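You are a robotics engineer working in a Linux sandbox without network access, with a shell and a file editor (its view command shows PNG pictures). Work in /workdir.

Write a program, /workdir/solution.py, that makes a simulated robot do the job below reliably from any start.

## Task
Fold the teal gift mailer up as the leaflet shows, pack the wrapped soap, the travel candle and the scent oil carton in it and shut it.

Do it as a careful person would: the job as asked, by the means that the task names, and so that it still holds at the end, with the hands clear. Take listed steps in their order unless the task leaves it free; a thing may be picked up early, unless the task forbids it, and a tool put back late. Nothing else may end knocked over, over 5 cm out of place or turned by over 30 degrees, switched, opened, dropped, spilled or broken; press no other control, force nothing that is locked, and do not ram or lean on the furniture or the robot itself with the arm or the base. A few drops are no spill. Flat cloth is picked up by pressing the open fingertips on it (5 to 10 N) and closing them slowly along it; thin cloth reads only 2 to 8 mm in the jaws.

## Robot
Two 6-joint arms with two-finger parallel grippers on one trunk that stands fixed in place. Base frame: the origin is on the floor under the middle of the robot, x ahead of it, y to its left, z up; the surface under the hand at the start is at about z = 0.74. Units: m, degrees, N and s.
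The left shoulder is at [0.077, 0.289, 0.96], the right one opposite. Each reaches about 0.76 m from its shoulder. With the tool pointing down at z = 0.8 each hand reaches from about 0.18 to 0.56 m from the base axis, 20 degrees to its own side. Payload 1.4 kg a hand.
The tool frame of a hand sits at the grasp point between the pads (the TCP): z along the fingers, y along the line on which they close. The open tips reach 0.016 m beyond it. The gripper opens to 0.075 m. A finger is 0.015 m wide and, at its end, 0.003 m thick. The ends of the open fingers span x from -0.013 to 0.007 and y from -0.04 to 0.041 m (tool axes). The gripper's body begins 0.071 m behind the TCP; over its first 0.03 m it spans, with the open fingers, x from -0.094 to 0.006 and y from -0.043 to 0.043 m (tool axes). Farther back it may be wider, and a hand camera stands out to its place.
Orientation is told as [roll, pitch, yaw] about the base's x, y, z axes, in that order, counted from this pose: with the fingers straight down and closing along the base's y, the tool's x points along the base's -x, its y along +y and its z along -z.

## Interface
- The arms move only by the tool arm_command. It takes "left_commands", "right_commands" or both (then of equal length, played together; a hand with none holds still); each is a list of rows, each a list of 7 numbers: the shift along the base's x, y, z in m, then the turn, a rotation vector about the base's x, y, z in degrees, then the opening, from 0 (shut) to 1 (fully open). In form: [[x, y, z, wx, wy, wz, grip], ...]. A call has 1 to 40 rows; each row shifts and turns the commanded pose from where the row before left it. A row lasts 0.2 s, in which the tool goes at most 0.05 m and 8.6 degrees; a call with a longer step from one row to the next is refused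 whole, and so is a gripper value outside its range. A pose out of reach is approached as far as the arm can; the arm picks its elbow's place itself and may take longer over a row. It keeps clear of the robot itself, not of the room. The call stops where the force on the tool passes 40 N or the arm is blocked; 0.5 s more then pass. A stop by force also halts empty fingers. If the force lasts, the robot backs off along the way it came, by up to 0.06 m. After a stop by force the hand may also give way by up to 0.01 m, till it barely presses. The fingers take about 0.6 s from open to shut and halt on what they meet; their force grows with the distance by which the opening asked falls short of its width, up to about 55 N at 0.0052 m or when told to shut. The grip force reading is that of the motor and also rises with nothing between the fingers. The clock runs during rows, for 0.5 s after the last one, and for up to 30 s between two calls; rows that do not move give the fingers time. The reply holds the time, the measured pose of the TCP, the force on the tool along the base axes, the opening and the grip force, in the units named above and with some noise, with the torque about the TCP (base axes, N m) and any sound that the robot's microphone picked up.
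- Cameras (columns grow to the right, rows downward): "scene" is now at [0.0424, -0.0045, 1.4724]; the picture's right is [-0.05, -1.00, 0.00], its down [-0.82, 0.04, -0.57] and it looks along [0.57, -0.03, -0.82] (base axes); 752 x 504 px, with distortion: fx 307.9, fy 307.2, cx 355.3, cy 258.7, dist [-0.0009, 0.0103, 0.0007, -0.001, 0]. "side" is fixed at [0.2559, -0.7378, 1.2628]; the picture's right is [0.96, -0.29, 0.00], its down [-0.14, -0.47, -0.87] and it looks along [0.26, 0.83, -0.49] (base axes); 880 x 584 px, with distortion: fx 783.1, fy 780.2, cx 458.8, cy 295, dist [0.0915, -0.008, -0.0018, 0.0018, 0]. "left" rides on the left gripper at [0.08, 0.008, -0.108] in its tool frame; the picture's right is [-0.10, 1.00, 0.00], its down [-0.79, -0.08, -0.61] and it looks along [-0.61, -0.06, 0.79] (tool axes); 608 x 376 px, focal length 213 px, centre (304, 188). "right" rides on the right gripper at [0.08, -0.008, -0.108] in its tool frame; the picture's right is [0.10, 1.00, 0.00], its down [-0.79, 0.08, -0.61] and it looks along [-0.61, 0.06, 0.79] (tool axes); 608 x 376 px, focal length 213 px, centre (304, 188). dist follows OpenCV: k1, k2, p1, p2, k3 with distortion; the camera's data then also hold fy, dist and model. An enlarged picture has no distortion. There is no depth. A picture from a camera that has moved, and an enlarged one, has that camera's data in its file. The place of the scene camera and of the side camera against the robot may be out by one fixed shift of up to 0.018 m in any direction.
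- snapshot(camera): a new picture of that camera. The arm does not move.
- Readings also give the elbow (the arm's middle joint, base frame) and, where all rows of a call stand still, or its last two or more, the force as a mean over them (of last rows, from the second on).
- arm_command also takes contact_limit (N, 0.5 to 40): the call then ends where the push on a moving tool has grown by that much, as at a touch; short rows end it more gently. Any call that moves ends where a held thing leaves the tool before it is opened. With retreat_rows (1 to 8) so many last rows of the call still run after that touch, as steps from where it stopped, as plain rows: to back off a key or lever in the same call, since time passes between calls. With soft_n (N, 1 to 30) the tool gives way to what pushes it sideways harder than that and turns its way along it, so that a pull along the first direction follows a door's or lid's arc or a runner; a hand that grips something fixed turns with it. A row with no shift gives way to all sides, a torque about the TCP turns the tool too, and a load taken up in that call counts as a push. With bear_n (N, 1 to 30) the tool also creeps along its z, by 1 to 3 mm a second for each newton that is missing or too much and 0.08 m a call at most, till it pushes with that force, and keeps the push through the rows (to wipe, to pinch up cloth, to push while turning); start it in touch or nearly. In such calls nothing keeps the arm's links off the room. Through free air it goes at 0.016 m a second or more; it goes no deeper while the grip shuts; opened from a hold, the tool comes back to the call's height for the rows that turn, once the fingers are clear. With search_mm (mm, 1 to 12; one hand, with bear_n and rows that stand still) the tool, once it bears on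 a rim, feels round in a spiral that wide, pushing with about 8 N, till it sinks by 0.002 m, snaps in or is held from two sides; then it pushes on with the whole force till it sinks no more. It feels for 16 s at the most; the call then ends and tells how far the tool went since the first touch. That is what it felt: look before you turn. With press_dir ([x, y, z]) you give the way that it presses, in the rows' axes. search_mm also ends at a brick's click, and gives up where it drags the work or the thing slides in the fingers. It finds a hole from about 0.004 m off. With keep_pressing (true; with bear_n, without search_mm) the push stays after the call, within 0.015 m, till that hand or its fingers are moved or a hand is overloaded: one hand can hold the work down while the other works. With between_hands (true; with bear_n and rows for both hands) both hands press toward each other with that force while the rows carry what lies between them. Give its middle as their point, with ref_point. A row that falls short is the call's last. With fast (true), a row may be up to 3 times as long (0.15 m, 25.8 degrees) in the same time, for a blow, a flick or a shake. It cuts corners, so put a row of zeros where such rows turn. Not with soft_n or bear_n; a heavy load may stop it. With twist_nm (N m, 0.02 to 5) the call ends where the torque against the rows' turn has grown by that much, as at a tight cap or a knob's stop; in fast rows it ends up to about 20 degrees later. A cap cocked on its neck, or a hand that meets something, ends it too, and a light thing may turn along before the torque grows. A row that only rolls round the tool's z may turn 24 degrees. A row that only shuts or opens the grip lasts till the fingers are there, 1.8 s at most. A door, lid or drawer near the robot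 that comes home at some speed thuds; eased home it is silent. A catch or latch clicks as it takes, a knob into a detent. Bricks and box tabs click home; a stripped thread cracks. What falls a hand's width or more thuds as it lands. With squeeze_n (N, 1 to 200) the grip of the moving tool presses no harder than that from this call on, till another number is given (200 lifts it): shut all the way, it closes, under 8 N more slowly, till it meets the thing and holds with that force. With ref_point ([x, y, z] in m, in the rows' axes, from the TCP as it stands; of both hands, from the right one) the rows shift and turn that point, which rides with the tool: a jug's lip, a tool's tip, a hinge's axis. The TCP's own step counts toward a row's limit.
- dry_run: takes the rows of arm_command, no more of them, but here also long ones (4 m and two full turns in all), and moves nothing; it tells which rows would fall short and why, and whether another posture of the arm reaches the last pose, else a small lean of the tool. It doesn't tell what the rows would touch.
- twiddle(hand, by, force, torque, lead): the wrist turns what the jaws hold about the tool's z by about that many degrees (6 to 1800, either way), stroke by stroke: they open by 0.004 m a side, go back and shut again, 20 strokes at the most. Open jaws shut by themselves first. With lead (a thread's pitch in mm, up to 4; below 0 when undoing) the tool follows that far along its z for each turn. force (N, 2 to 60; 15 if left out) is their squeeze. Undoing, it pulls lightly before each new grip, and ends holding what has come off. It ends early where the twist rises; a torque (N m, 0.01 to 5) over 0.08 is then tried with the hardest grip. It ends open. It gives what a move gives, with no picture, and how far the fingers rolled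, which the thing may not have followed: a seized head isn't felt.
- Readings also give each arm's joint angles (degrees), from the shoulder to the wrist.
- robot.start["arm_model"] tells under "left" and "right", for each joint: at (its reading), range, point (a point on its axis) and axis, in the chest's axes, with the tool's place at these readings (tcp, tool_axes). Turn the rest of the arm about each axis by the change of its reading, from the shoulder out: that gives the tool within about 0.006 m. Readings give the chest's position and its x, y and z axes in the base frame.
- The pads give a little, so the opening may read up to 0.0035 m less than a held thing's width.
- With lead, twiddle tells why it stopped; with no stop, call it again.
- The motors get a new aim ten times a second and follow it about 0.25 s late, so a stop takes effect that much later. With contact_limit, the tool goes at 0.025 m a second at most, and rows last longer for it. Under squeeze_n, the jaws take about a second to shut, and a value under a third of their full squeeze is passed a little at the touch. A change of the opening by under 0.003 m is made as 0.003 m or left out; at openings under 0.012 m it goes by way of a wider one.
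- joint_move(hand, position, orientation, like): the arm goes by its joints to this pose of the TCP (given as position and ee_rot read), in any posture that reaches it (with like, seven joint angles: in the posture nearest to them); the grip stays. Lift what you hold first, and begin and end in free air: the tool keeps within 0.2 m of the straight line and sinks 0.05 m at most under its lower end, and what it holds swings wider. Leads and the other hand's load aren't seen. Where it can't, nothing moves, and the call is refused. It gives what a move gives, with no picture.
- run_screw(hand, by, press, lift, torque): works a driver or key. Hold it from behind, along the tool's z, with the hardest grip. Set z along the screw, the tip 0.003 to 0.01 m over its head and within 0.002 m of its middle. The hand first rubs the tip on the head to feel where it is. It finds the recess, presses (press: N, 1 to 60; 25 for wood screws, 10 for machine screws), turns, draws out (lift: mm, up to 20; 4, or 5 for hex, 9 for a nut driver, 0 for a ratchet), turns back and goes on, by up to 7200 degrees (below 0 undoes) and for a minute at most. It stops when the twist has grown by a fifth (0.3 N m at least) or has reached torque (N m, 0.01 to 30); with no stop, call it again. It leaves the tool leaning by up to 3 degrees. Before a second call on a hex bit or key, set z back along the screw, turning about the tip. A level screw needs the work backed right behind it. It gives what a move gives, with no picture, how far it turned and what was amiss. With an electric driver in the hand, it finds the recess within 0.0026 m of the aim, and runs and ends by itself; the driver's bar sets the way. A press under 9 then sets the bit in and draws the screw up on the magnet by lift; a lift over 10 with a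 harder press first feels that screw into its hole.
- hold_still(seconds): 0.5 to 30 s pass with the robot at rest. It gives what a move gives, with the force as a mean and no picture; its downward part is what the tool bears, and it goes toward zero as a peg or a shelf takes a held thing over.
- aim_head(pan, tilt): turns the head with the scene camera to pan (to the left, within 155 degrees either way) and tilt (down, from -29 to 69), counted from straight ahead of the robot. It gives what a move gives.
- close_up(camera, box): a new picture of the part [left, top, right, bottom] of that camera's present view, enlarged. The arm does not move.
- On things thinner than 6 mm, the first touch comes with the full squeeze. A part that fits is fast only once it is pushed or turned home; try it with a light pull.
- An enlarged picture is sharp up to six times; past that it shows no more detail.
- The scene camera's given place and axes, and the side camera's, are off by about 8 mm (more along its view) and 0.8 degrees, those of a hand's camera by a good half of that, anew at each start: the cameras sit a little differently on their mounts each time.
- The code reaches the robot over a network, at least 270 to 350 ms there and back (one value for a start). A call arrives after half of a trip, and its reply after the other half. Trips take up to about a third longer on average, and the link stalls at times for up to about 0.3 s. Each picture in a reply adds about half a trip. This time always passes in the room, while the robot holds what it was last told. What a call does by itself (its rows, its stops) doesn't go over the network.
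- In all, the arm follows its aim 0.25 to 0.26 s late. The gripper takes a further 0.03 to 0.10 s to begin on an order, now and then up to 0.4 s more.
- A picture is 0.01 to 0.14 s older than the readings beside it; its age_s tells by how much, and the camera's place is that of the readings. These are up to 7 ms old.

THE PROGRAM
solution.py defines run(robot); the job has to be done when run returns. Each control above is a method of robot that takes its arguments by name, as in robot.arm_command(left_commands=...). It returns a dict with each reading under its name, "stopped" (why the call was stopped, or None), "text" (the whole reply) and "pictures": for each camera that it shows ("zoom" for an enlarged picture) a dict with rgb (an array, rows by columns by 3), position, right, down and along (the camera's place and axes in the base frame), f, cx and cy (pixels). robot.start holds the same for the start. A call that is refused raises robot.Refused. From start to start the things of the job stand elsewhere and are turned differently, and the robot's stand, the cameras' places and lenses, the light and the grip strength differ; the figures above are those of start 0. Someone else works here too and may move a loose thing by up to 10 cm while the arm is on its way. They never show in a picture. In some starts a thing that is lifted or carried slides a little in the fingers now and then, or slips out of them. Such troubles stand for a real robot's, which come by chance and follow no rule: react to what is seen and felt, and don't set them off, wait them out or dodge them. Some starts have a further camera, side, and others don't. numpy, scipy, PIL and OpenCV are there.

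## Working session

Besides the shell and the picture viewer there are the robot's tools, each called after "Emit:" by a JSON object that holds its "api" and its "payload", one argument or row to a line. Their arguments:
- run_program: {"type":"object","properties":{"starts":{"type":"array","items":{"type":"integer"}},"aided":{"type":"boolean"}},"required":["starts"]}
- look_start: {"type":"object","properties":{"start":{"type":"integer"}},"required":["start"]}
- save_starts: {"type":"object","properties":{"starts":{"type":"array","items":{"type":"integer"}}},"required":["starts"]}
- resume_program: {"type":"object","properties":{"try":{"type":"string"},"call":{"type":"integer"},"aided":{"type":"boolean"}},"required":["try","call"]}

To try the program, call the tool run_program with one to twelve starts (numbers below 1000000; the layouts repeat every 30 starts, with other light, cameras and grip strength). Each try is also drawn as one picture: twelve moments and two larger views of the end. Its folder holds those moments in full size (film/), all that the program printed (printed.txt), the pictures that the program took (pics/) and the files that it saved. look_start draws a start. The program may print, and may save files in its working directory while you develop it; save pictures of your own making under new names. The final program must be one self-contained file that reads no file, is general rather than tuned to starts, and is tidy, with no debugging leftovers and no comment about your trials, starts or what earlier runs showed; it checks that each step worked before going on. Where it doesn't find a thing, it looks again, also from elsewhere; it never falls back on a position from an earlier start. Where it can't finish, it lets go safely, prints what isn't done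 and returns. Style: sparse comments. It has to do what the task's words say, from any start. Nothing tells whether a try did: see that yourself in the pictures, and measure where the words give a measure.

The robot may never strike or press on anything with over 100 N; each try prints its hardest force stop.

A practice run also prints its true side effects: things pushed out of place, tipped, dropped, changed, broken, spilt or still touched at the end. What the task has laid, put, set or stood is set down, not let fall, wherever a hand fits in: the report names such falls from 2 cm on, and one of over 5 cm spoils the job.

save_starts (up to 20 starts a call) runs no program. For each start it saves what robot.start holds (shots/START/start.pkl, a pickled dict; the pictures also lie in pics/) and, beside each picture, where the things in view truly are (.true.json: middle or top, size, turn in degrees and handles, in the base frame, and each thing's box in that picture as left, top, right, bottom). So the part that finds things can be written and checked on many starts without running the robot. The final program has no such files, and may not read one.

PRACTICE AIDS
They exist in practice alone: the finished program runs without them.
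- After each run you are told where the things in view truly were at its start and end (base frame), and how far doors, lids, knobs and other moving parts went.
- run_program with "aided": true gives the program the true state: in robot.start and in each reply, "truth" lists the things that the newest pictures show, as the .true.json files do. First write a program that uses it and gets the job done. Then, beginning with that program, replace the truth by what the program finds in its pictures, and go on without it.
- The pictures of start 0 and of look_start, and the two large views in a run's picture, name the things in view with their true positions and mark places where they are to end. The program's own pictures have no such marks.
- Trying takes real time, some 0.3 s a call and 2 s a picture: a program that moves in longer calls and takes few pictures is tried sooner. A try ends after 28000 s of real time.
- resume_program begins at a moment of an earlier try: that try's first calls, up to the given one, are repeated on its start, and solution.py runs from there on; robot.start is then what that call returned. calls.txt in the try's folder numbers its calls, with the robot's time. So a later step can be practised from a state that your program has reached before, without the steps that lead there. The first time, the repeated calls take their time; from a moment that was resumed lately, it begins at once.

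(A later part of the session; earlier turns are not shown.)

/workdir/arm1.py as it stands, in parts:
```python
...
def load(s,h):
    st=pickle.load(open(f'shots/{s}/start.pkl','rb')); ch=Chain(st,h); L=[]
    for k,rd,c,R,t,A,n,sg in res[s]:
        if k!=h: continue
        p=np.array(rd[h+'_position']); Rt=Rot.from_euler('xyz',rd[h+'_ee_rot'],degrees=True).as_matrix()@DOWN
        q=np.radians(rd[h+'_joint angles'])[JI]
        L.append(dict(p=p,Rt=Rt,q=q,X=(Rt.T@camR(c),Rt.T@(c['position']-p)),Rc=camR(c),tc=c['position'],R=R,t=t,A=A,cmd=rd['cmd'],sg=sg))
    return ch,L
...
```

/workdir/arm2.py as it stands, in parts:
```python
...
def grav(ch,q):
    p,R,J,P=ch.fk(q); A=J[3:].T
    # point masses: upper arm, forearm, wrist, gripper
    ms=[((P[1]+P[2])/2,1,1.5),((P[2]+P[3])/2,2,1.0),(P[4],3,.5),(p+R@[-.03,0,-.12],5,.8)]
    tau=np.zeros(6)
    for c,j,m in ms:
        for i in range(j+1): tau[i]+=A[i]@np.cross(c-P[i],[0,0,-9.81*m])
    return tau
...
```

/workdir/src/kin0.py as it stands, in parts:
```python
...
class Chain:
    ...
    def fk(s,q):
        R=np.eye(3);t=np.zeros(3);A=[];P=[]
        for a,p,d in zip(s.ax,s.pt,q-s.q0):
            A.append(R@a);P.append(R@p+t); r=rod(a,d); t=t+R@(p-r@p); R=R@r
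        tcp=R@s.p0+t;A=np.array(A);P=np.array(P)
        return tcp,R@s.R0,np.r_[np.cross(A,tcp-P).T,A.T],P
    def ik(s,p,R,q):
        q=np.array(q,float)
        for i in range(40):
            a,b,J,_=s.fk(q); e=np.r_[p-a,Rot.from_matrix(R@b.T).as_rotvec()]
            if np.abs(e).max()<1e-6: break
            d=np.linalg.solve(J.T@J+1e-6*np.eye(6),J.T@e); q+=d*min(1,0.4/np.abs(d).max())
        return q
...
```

View /workdir/pics/m.png

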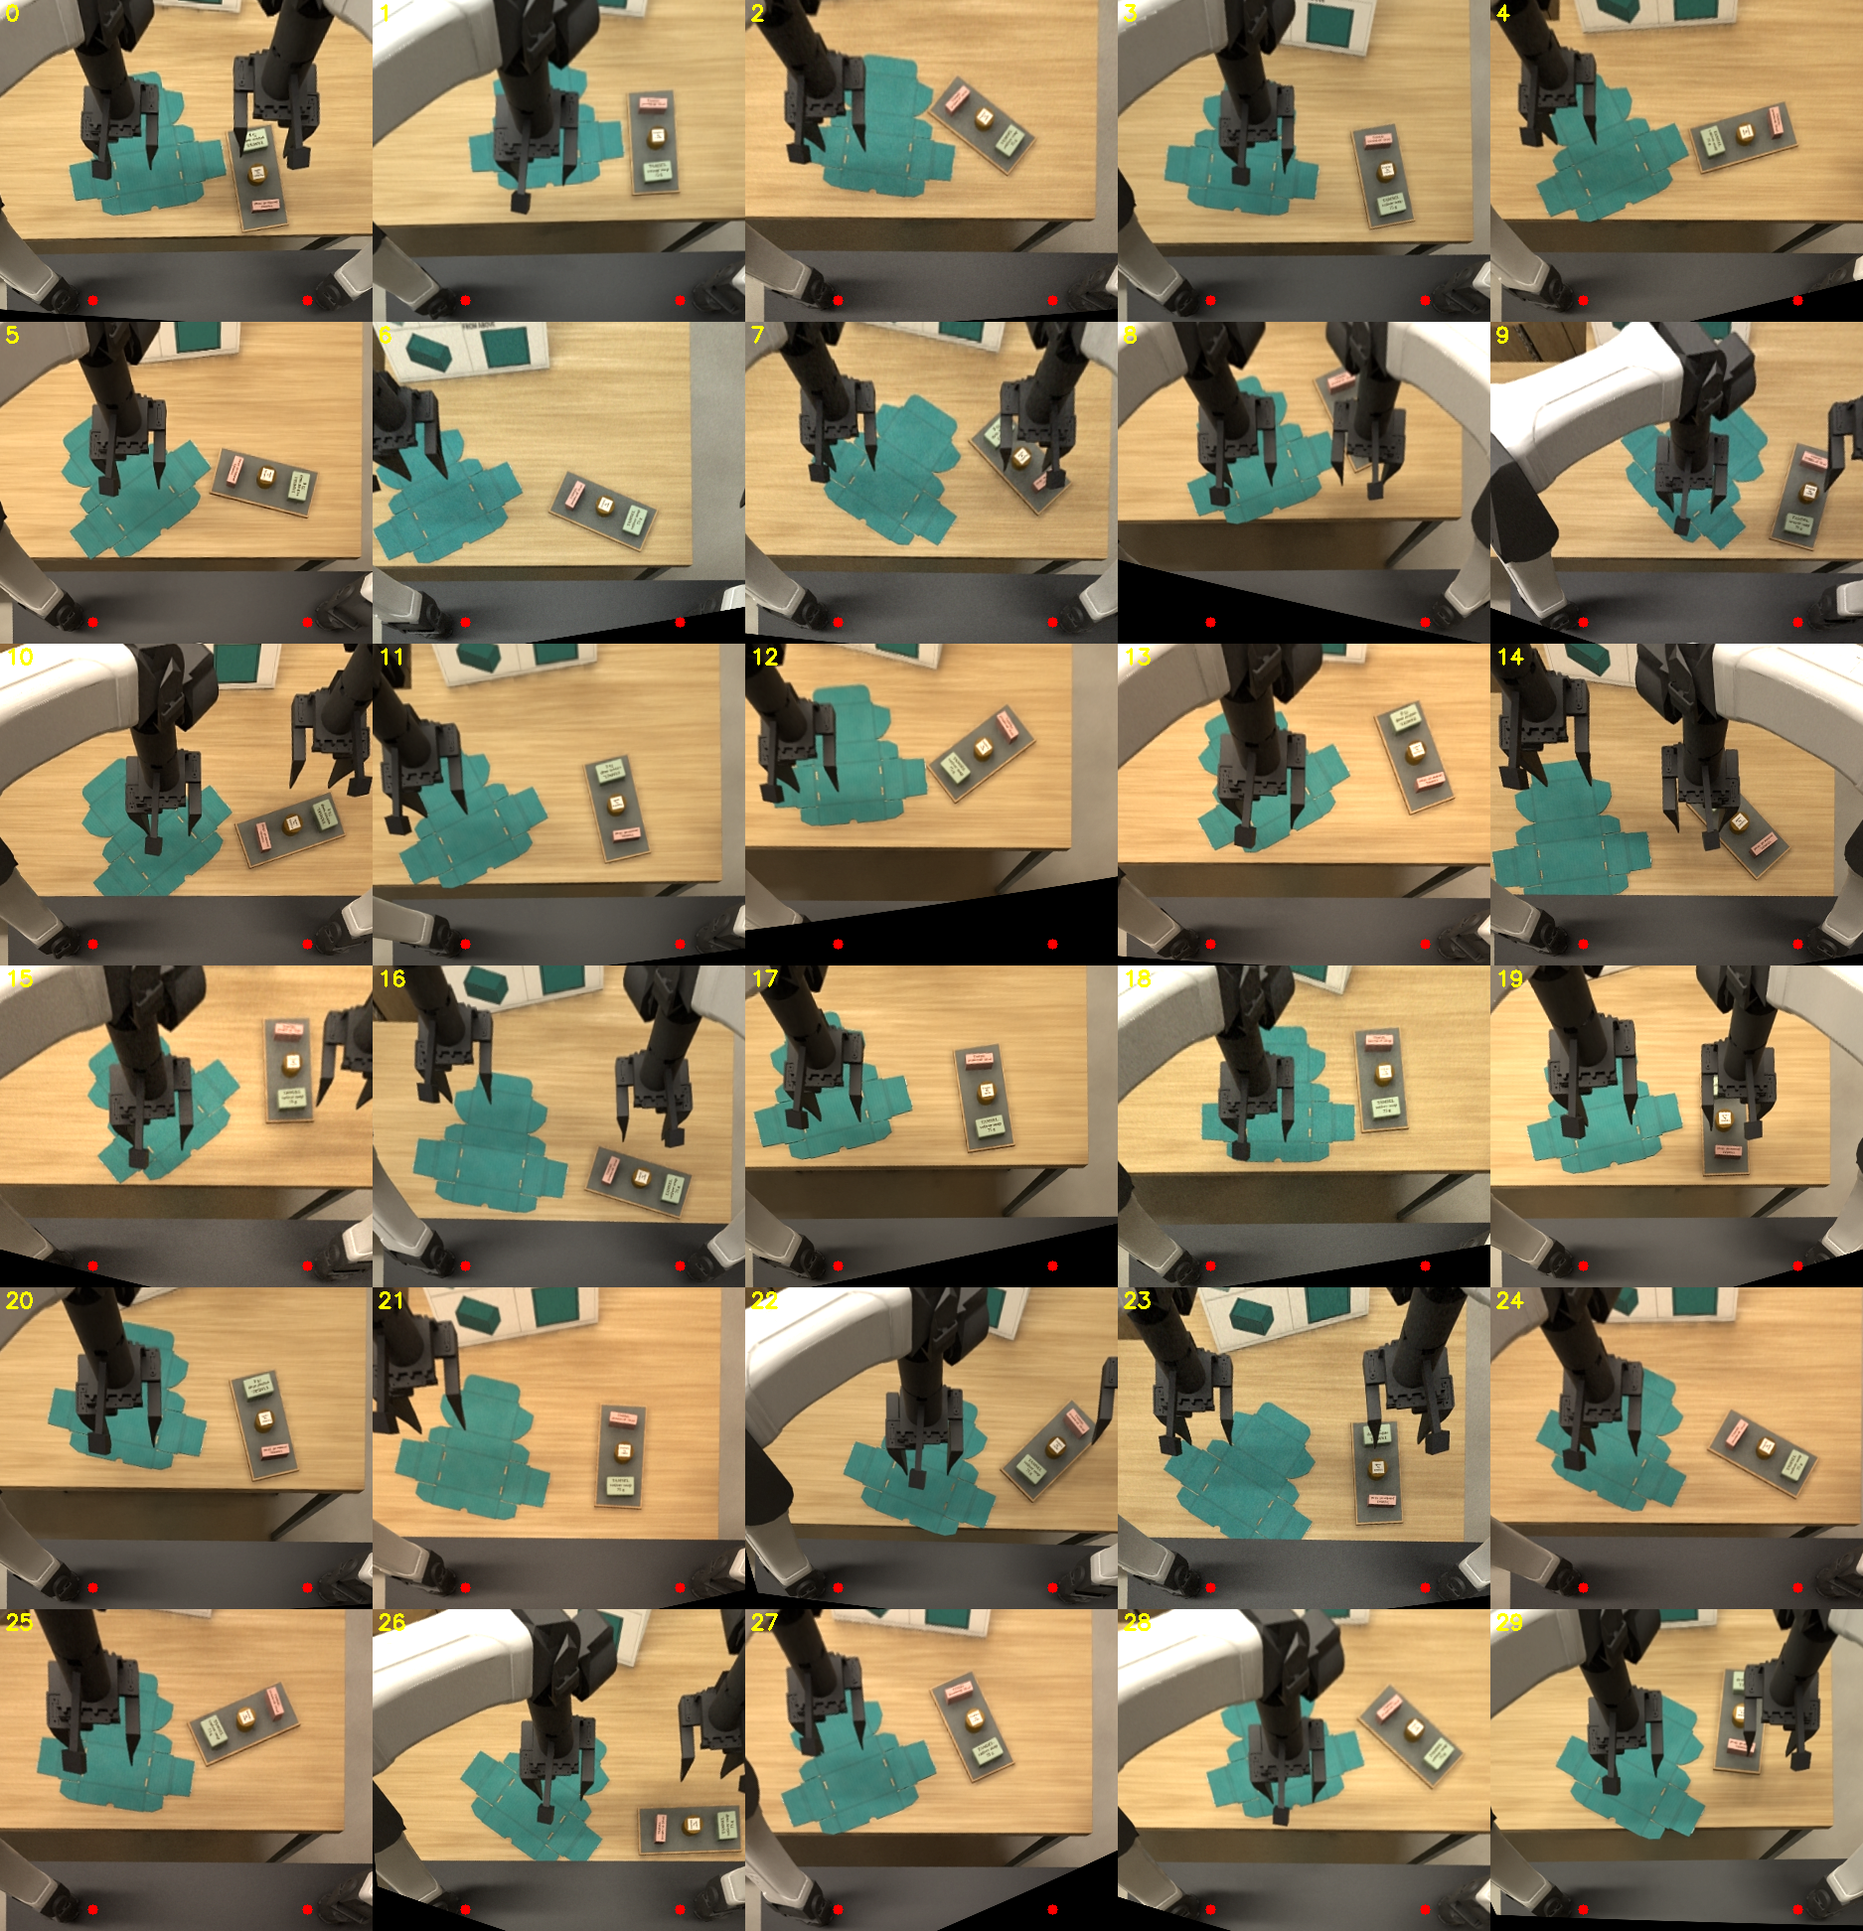

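```bash
cd /workdir; cat > arm3.py <<'E'
exec(open('arm2.py').read().split("for s in (0,18,1):\n    for h in ('left','right'):\n        ch,L=load(s,h); Xt")[0])
for s in (0,18,1):
    for h in ('left','right'):
        ch,L=load(s,h)
        if s==0: print(np.degrees(ch.lim).tolist()); print(ch.fk(np.zeros(6))[3]); 
        qc=np.array([ch.ik(*l['cmd'],l['q']) for l in L]); q=np.array([ch.ik(l['p'],l['Rt'],l['q']) for l in L]); e=np.degrees(qc-q)[1:]; sg=np.sign(np.diff(qc,axis=0)); G=np.array([grav(ch,l['q']) for l in L])[1:]
        o=[]
        for j in range(6):
            A=np.c_[np.ones(len(e)),sg[:,j],G[:,j]-G[:,j].mean()+1e-9]; x=np.linalg.lstsq(A,e[:,j],rcond=1e-4)[0]; o.append([*x,(e[:,j]-A@x).std()])
        o=np.array(o).T; print(s,h,'bias',o[0],'fric',o[1],'grav',o[2],'res',o[3]); 
        E=np.array([l['p']-l['cmd'][0] for l in L])*1e3; print('     pos err',E.mean(0),E.std(0))
E
python3 arm3.py; python3 - <<'E'
import pickle
st=pickle.load(open('/workdir/shots/0/start.pkl','rb')); print(st.keys()); print(st['arm_model'])
E
```

```text
[[-148.0, 173.0], [-88.0, 118.00000000000001], [2.0, 175.0], [-88.0, 88.0], [2.0, 178.0], [-118.00000000000001, 118.00000000000001]]
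[[ 0.06  0.3   0.92]
 [ 0.08  0.3   0.96]
 [ 0.08  0.3   1.22]
 [ 0.02  0.3   1.47]
 [-0.02  0.3   1.54]
 [ 0.02  0.26  1.54]]
0 left bias [ 0.31  0.23 -0.16 -0.14  0.1   0.25] fric [0.06 0.37 0.31 0.13 0.15 0.19] grav [ 0.   -0.01  0.17 -0.71  0.09 -1.36] res [0.13 0.43 0.55 0.38 0.1  0.15]
     pos err [-0.25  1.95  0.9 ] [1.35 0.86 1.29]
[[-148.0, 173.0], [-88.0, 118.00000000000001], [2.0, 175.0], [-88.0, 88.0], [2.0, 178.0], [-118.00000000000001, 118.00000000000001]]
[[ 0.06 -0.3   0.92]
 [ 0.08 -0.3   0.96]
 [ 0.08 -0.3   1.22]
 [ 0.02 -0.3   1.47]
 [-0.02 -0.3   1.54]
 [ 0.02 -0.26  1.54]]
0 right bias [ 0.14  0.56 -0.97  0.44 -0.11 -0.01] fric [0.01 0.32 0.22 0.04 0.01 0.14] grav [ 0.    0.16 -0.9  -0.76 -1.37  0.77] res [0.13 0.35 0.68 0.43 0.21 0.14]
     pos err [-0.45 -2.31  0.31] [0.85 0.95 2.49]
18 left bias [-0.06  0.36 -0.74  0.32  0.02 -0.03] fric [0.07 0.27 0.22 0.06 0.26 0.06] grav [-0.    0.01 -0.01 -0.2   0.66 -2.99] res [0.12 0.25 0.25 0.22 0.15 0.17]
     pos err [-2.33 -0.11 -0.43] [0.86 0.95 1.7 ]
18 right bias [ 0.07 -0.26  0.29 -0.14  0.09 -0.02] fric [0.07 0.31 0.19 0.21 0.17 0.18] grav [ 0.   -0.08  0.88  0.75  0.98  0.88] res [0.11 0.24 0.48 0.33 0.19 0.13]
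     pos err [ 0.37 -0.21 -0.85] [1.15 0.71 2.53]
1 left bias [ 0.02  0.43 -0.43 -0.24  0.12 -0.05] fric [0.11 0.24 0.27 0.16 0.21 0.08] grav [ 0.   -0.   -0.04 -0.3   1.52 -5.95] res [0.14 0.38 0.48 0.43 0.19 0.16]
     pos err [-2.42  0.46  1.15] [1.06 0.92 2.05]
1 right bias [ 0.18  0.13 -0.58  0.49  0.23  0.04] fric [0.03 0.22 0.34 0.44 0.1  0.16] grav [ 0.    0.21 -1.01  0.96  0.56 -0.  ] res [0.14 0.42 0.56 0.4  0.24 0.14]
     pos err [-0.3  -1.35 -1.  ] [0.73 1.26 2.45]
dict_keys(['stopped', 'text', 'clock', 'left_position', 'left_ee_rot', 'left_contact_force', 'left_moment', 'left_finger_gap', 'left_finger_force', 'left_joint angles', 'left_elbow', 'right_position', 'right_ee_rot', 'right_contact_force', 'right_moment', 'right_finger_gap', 'right_finger_force', 'right_joint angles', 'right_elbow', 'chest position', 'chest axes', 'head pan, tilt', 'pictures', 'arm_model'])
{'left': {'at': [31.81, 17.02, 0.0, 91.0, 71.29, 90.16, 31.73], 'range': [[-148.0, 173.0], [-88.0, 118.0], [0.0, 0.0], [2.0, 175.0], [-88.0, 88.0], [2.0, 178.0], [-118.0, 118.0]], 'point': [[0.06, 0.3, -0.0409], [0.077, 0.2894, 0.0], [0.077, 0.2894, 0.0], [0.1427, 0.2487, 0.2524], [0.3564, 0.1161, 0.2337], [0.3908, 0.0949, 0.1601], [0.3576, 0.1156, 0.1244]], 'axis': [[0.0, 0.0, -1.0], [0.527, 0.8498, 0.0], [0.0, 0.0, 0.0], [0.527, 0.8498, 0.0], [0.527, 0.8498, 0.0], [0.8498, -0.527, 0.0118], [-0.0115, 0.0038, 0.9999]], 'slides': [False, False, False, False, False, False, False], 'tcp': [0.3151, 0.1151, -0.0071], 'tool_axes': [[-0.9999, 0.0014, -0.0115], [0.0014, 1.0, -0.0038], [0.0115, -0.0038, -0.9999]]}, 'right': {'at': [30.85, 15.76, 0.0, 81.26, 83.17, 89.79, 30.72], 'range': [[-148.0, 173.0], [-88.0, 118.0], [0.0, 0.0], [2.0, 175.0], [-88.0, 88.0], [2.0, 178.0], [-118.0, 118.0]], 'point': [[0.06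, -0.3, -0.0409], [0.0772, -0.2897, 0.0], [0.0772, -0.2897, 0.0], [0.1387, -0.253, 0.2541], [0.3538, -0.1245, 0.2837], [0.3875, -0.1044, 0.2096], [0.3534, -0.1246, 0.1744]], 'axis': [[0.0, 0.0, 1.0], [-0.5127, 0.8585, 0.0], [0.0, 0.0, 0.0], [-0.5127, 0.8585, 0.0], [-0.5127, 0.8585, 0.0], [-0.8585, -0.5127, 0.0032], [-0.0047, 0.0015, -1.0]], 'slides': [False, False, False, False, False, False, False], 'tcp': [0.3088, -0.1245, 0.0436], 'tool_axes': [[-1.0, -0.0022, 0.0047], [-0.0022, 1.0, 0.0015], [-0.0047, 0.0015, -1.0]]}}
```

```bash
cd /workdir; python3 - <<'E'
import pickle,numpy as np
np.set_printoptions(suppress=True,precision=3,linewidth=200)
from scipy.spatial.transform import Rotation as Rot
for s in range(0,30):
    st=pickle.load(open(f'/workdir/shots/{s}/start.pkl','rb')); c=st['pictures']
    print(s,st['chest position'],abs(np.array(st['chest axes'])-np.eye(3)).max(),st['head pan, tilt'],c['scene']['position'],c['scene']['f'],c['left']['f'],c['left']['cx'],c['left']['cy'],c['left']['rgb'].shape,'dist' in c['left'],np.array(st['right_position']))
print({k:v for k,v in c['scene'].items() if k!='rgb'})
E
head -12 runs/017_start0/calls.txt | cut -c1-200; tail -2 runs/017_start0/calls.txt | cut -c1-200
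```

```text
0 [0.0001, 0.0001, 0.9599] 0.0002 [-2.9, 54.9] [ 0.042 -0.004  1.472] 307.9 212.6 304.0 188.0 (376, 608, 3) False [ 0.309 -0.124  1.004]
1 [0.0001, 0.0, 0.96] 0.0002 [2.4, 66.9] [0.023 0.003 1.456] 295.6 212.6 304.0 188.0 (376, 608, 3) False [ 0.233 -0.492  0.973]
2 [0.0001, -0.0, 0.96] 0.0002 [4.0, 55.7] [0.041 0.006 1.471] 318.1 212.6 304.0 188.0 (376, 608, 3) False [ 0.279 -0.439  0.997]
3 [0.0001, -0.0001, 0.9601] 0.0002 [24.0, 68.8] [0.015 0.027 1.454] 297.2 212.6 304.0 188.0 (376, 608, 3) False [ 0.26  -0.461  0.989]
4 [0.0, -0.0001, 0.9599] 0.0002 [13.4, 57.7] [0.036 0.019 1.468] 346.5 212.6 304.0 188.0 (376, 608, 3) False [ 0.346 -0.507  0.952]
5 [0.0001, -0.0, 0.9599] 0.0002 [-3.0, 68.8] [ 0.02  -0.004  1.454] 323.0 212.6 304.0 188.0 (376, 608, 3) False [ 0.323 -0.529  0.954]
6 [-0.0002, 0.0001, 0.96] 0.0 [9.2, 59.7] [0.034 0.013 1.465] 402.7 212.6 304.0 188.0 (376, 608, 3) False [ 0.3   -0.398  0.949]
7 [-0.0, -0.0001, 0.9603] 0.0002 [-4.4, 56.8] [ 0.04  -0.006  1.47 ] 314.2 212.6 304.0 188.0 (376, 608, 3) False [ 0.357 -0.163  0.952]
8 [-0.0, -0.0, 0.96] 0.0 [-12.7, 49.7] [ 0.047 -0.021  1.481] 330.3 212.6 304.0 188.0 (376, 608, 3) False [ 0.32  -0.092  0.954]
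9 [-0.0001, -0.0, 0.96] 0.0002 [-17.3, 59.7] [ 0.032 -0.024  1.465] 297.5 212.6 304.0 188.0 (376, 608, 3) False [ 0.302 -0.294  0.982]
10 [0.0001, 0.0, 0.9599] 0.0002 [-1.4, 66.0] [ 0.025 -0.002  1.457] 362.3 212.6 304.0 188.0 (376, 608, 3) False [ 0.362 -0.224  0.953]
11 [-0.0, -0.0, 0.9599] 0.0 [6.5, 57.8] [0.038 0.01  1.468] 337.1 212.6 304.0 188.0 (376, 608, 3) False [ 0.293 -0.417  0.949]
12 [0.0001, 0.0001, 0.96] 0.0 [8.3, 45.1] [0.054 0.015 1.489] 337.7 212.6 304.0 188.0 (376, 608, 3) False [ 0.356 -0.482  0.953]
13 [-0.0, -0.0, 0.96] 0.0002 [-2.7, 57.2] [ 0.039 -0.004  1.469] 332.3 212.6 304.0 188.0 (376, 608, 3) False [ 0.239 -0.487  1.013]
14 [-0.0001, -0.0001, 0.96] 0.0002 [9.1, 64.7] [0.026 0.012 1.459] 408.0 212.6 304.0 188.0 (376, 608, 3) False [ 0.272 -0.016  0.954]
15 [0.0002, -0.0, 0.9601] 0.0002 [-13.1, 58.5] [ 0.035 -0.019  1.467] 325.0 212.6 304.0 188.0 (376, 608, 3) False [ 0.367 -0.278  0.953]
16 [-0.0002, -0.0, 0.9599] 0.0002 [8.5, 66.9] [0.023 0.01  1.456] 317.7 212.6 304.0 188.0 (376, 608, 3) False [ 0.31  -0.124  0.953]
17 [0.0001, -0.0001, 0.96] 0.0002 [11.7, 54.4] [0.041 0.018 1.473] 376.2 212.6 304.0 188.0 (376, 608, 3) False [ 0.288 -0.426  0.951]
18 [-0.0, 0.0001, 0.96] 0.0002 [8.9, 56.0] [0.04  0.013 1.471] 365.0 212.6 304.0 188.0 (376, 608, 3) False [ 0.312 -0.545  0.953]
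19 [-0.0001, -0.0002, 0.96] 0.0002 [15.8, 62.0] [0.029 0.021 1.462] 376.7 212.6 304.0 188.0 (376, 608, 3) False [ 0.325 -0.077  0.953]
20 [0.0, -0.0001, 0.96] 0.0002 [3.0, 58.9] [0.036 0.004 1.466] 350.9 212.6 304.0 188.0 (376, 608, 3) False [ 0.266 -0.459  0.973]
21 [-0.0, 0.0, 0.96] 0.0002 [11.9, 63.3] [0.028 0.016 1.46 ] 378.1 212.6 304.0 188.0 (376, 608, 3) False [ 0.289 -0.423  0.988]
22 [-0.0001, -0.0001, 0.9601] 0.0002 [-6.6, 62.9] [ 0.03  -0.009  1.461] 408.7 212.6 304.0 188.0 (376, 608, 3) False [ 0.353 -0.337  0.952]
23 [-0.0002, -0.0, 0.96] 0.0002 [7.1, 62.8] [0.03  0.009 1.461] 402.9 212.6 304.0 188.0 (376, 608, 3) False [ 0.309 -0.127  0.996]
24 [0.0001, -0.0001, 0.9601] 0.0002 [3.5, 61.9] [0.032 0.005 1.462] 355.5 212.6 304.0 188.0 (376, 608, 3) False [ 0.272 -0.448  1.009]
25 [0.0001, -0.0001, 0.9599] 0.0 [11.5, 65.7] [0.024 0.014 1.457] 358.8 212.6 304.0 188.0 (376, 608, 3) False [ 0.278 -0.442  0.952]
26 [0.0001, 0.0001, 0.9598] 0.0002 [-18.3, 63.5] [ 0.025 -0.024  1.46 ] 368.8 212.6 304.0 188.0 (376, 608, 3) False [ 0.309 -0.247  0.953]
27 [-0.0001, 0.0001, 0.96] 0.0002 [23.5, 54.8] [0.035 0.035 1.473] 313.3 212.6 304.0 188.0 (376, 608, 3) False [ 0.287 -0.425  0.972]
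28 [0.0, 0.0002, 0.96] 0.0002 [-15.5, 59.2] [ 0.033 -0.022  1.466] 303.0 212.6 304.0 188.0 (376, 608, 3) False [ 0.235 -0.49   1.011]
29 [-0.0, -0.0001, 0.9599] 0.0002 [-1.6, 59.0] [ 0.036 -0.002  1.466] 397.2 212.6 304.0 188.0 (376, 608, 3) False [ 0.356 -0.167  0.954]
{'position': array([ 0.036, -0.002,  1.466]), 'right': array([-0.027, -1.   ,  0.   ]), 'down': array([-0.857,  0.024, -0.514]), 'along': array([ 0.514, -0.014, -0.858]), 'f': 397.2, 'cx': 355.3, 'cy': 258.7, 'fy': 396.3, 'dist': array([-0.001,  0.01 ,  0.001, -0.001,  0.   ]), 'model': 'radial', 'age_s': 0.119}
1 3.5 s arm_command
2 4.0 s close_up
3 4.5 s close_up
4 5.0 s close_up
5 5.6 s close_up
6 9.7 s arm_command
7 10.1 s snapshot
8 12.3 s arm_command
9 12.6 s snapshot
10 15.7 s arm_command
11 16.1 s snapshot
12 18.9 s arm_command
94 161.4 s snapshot
95 165.4 s arm_command
```

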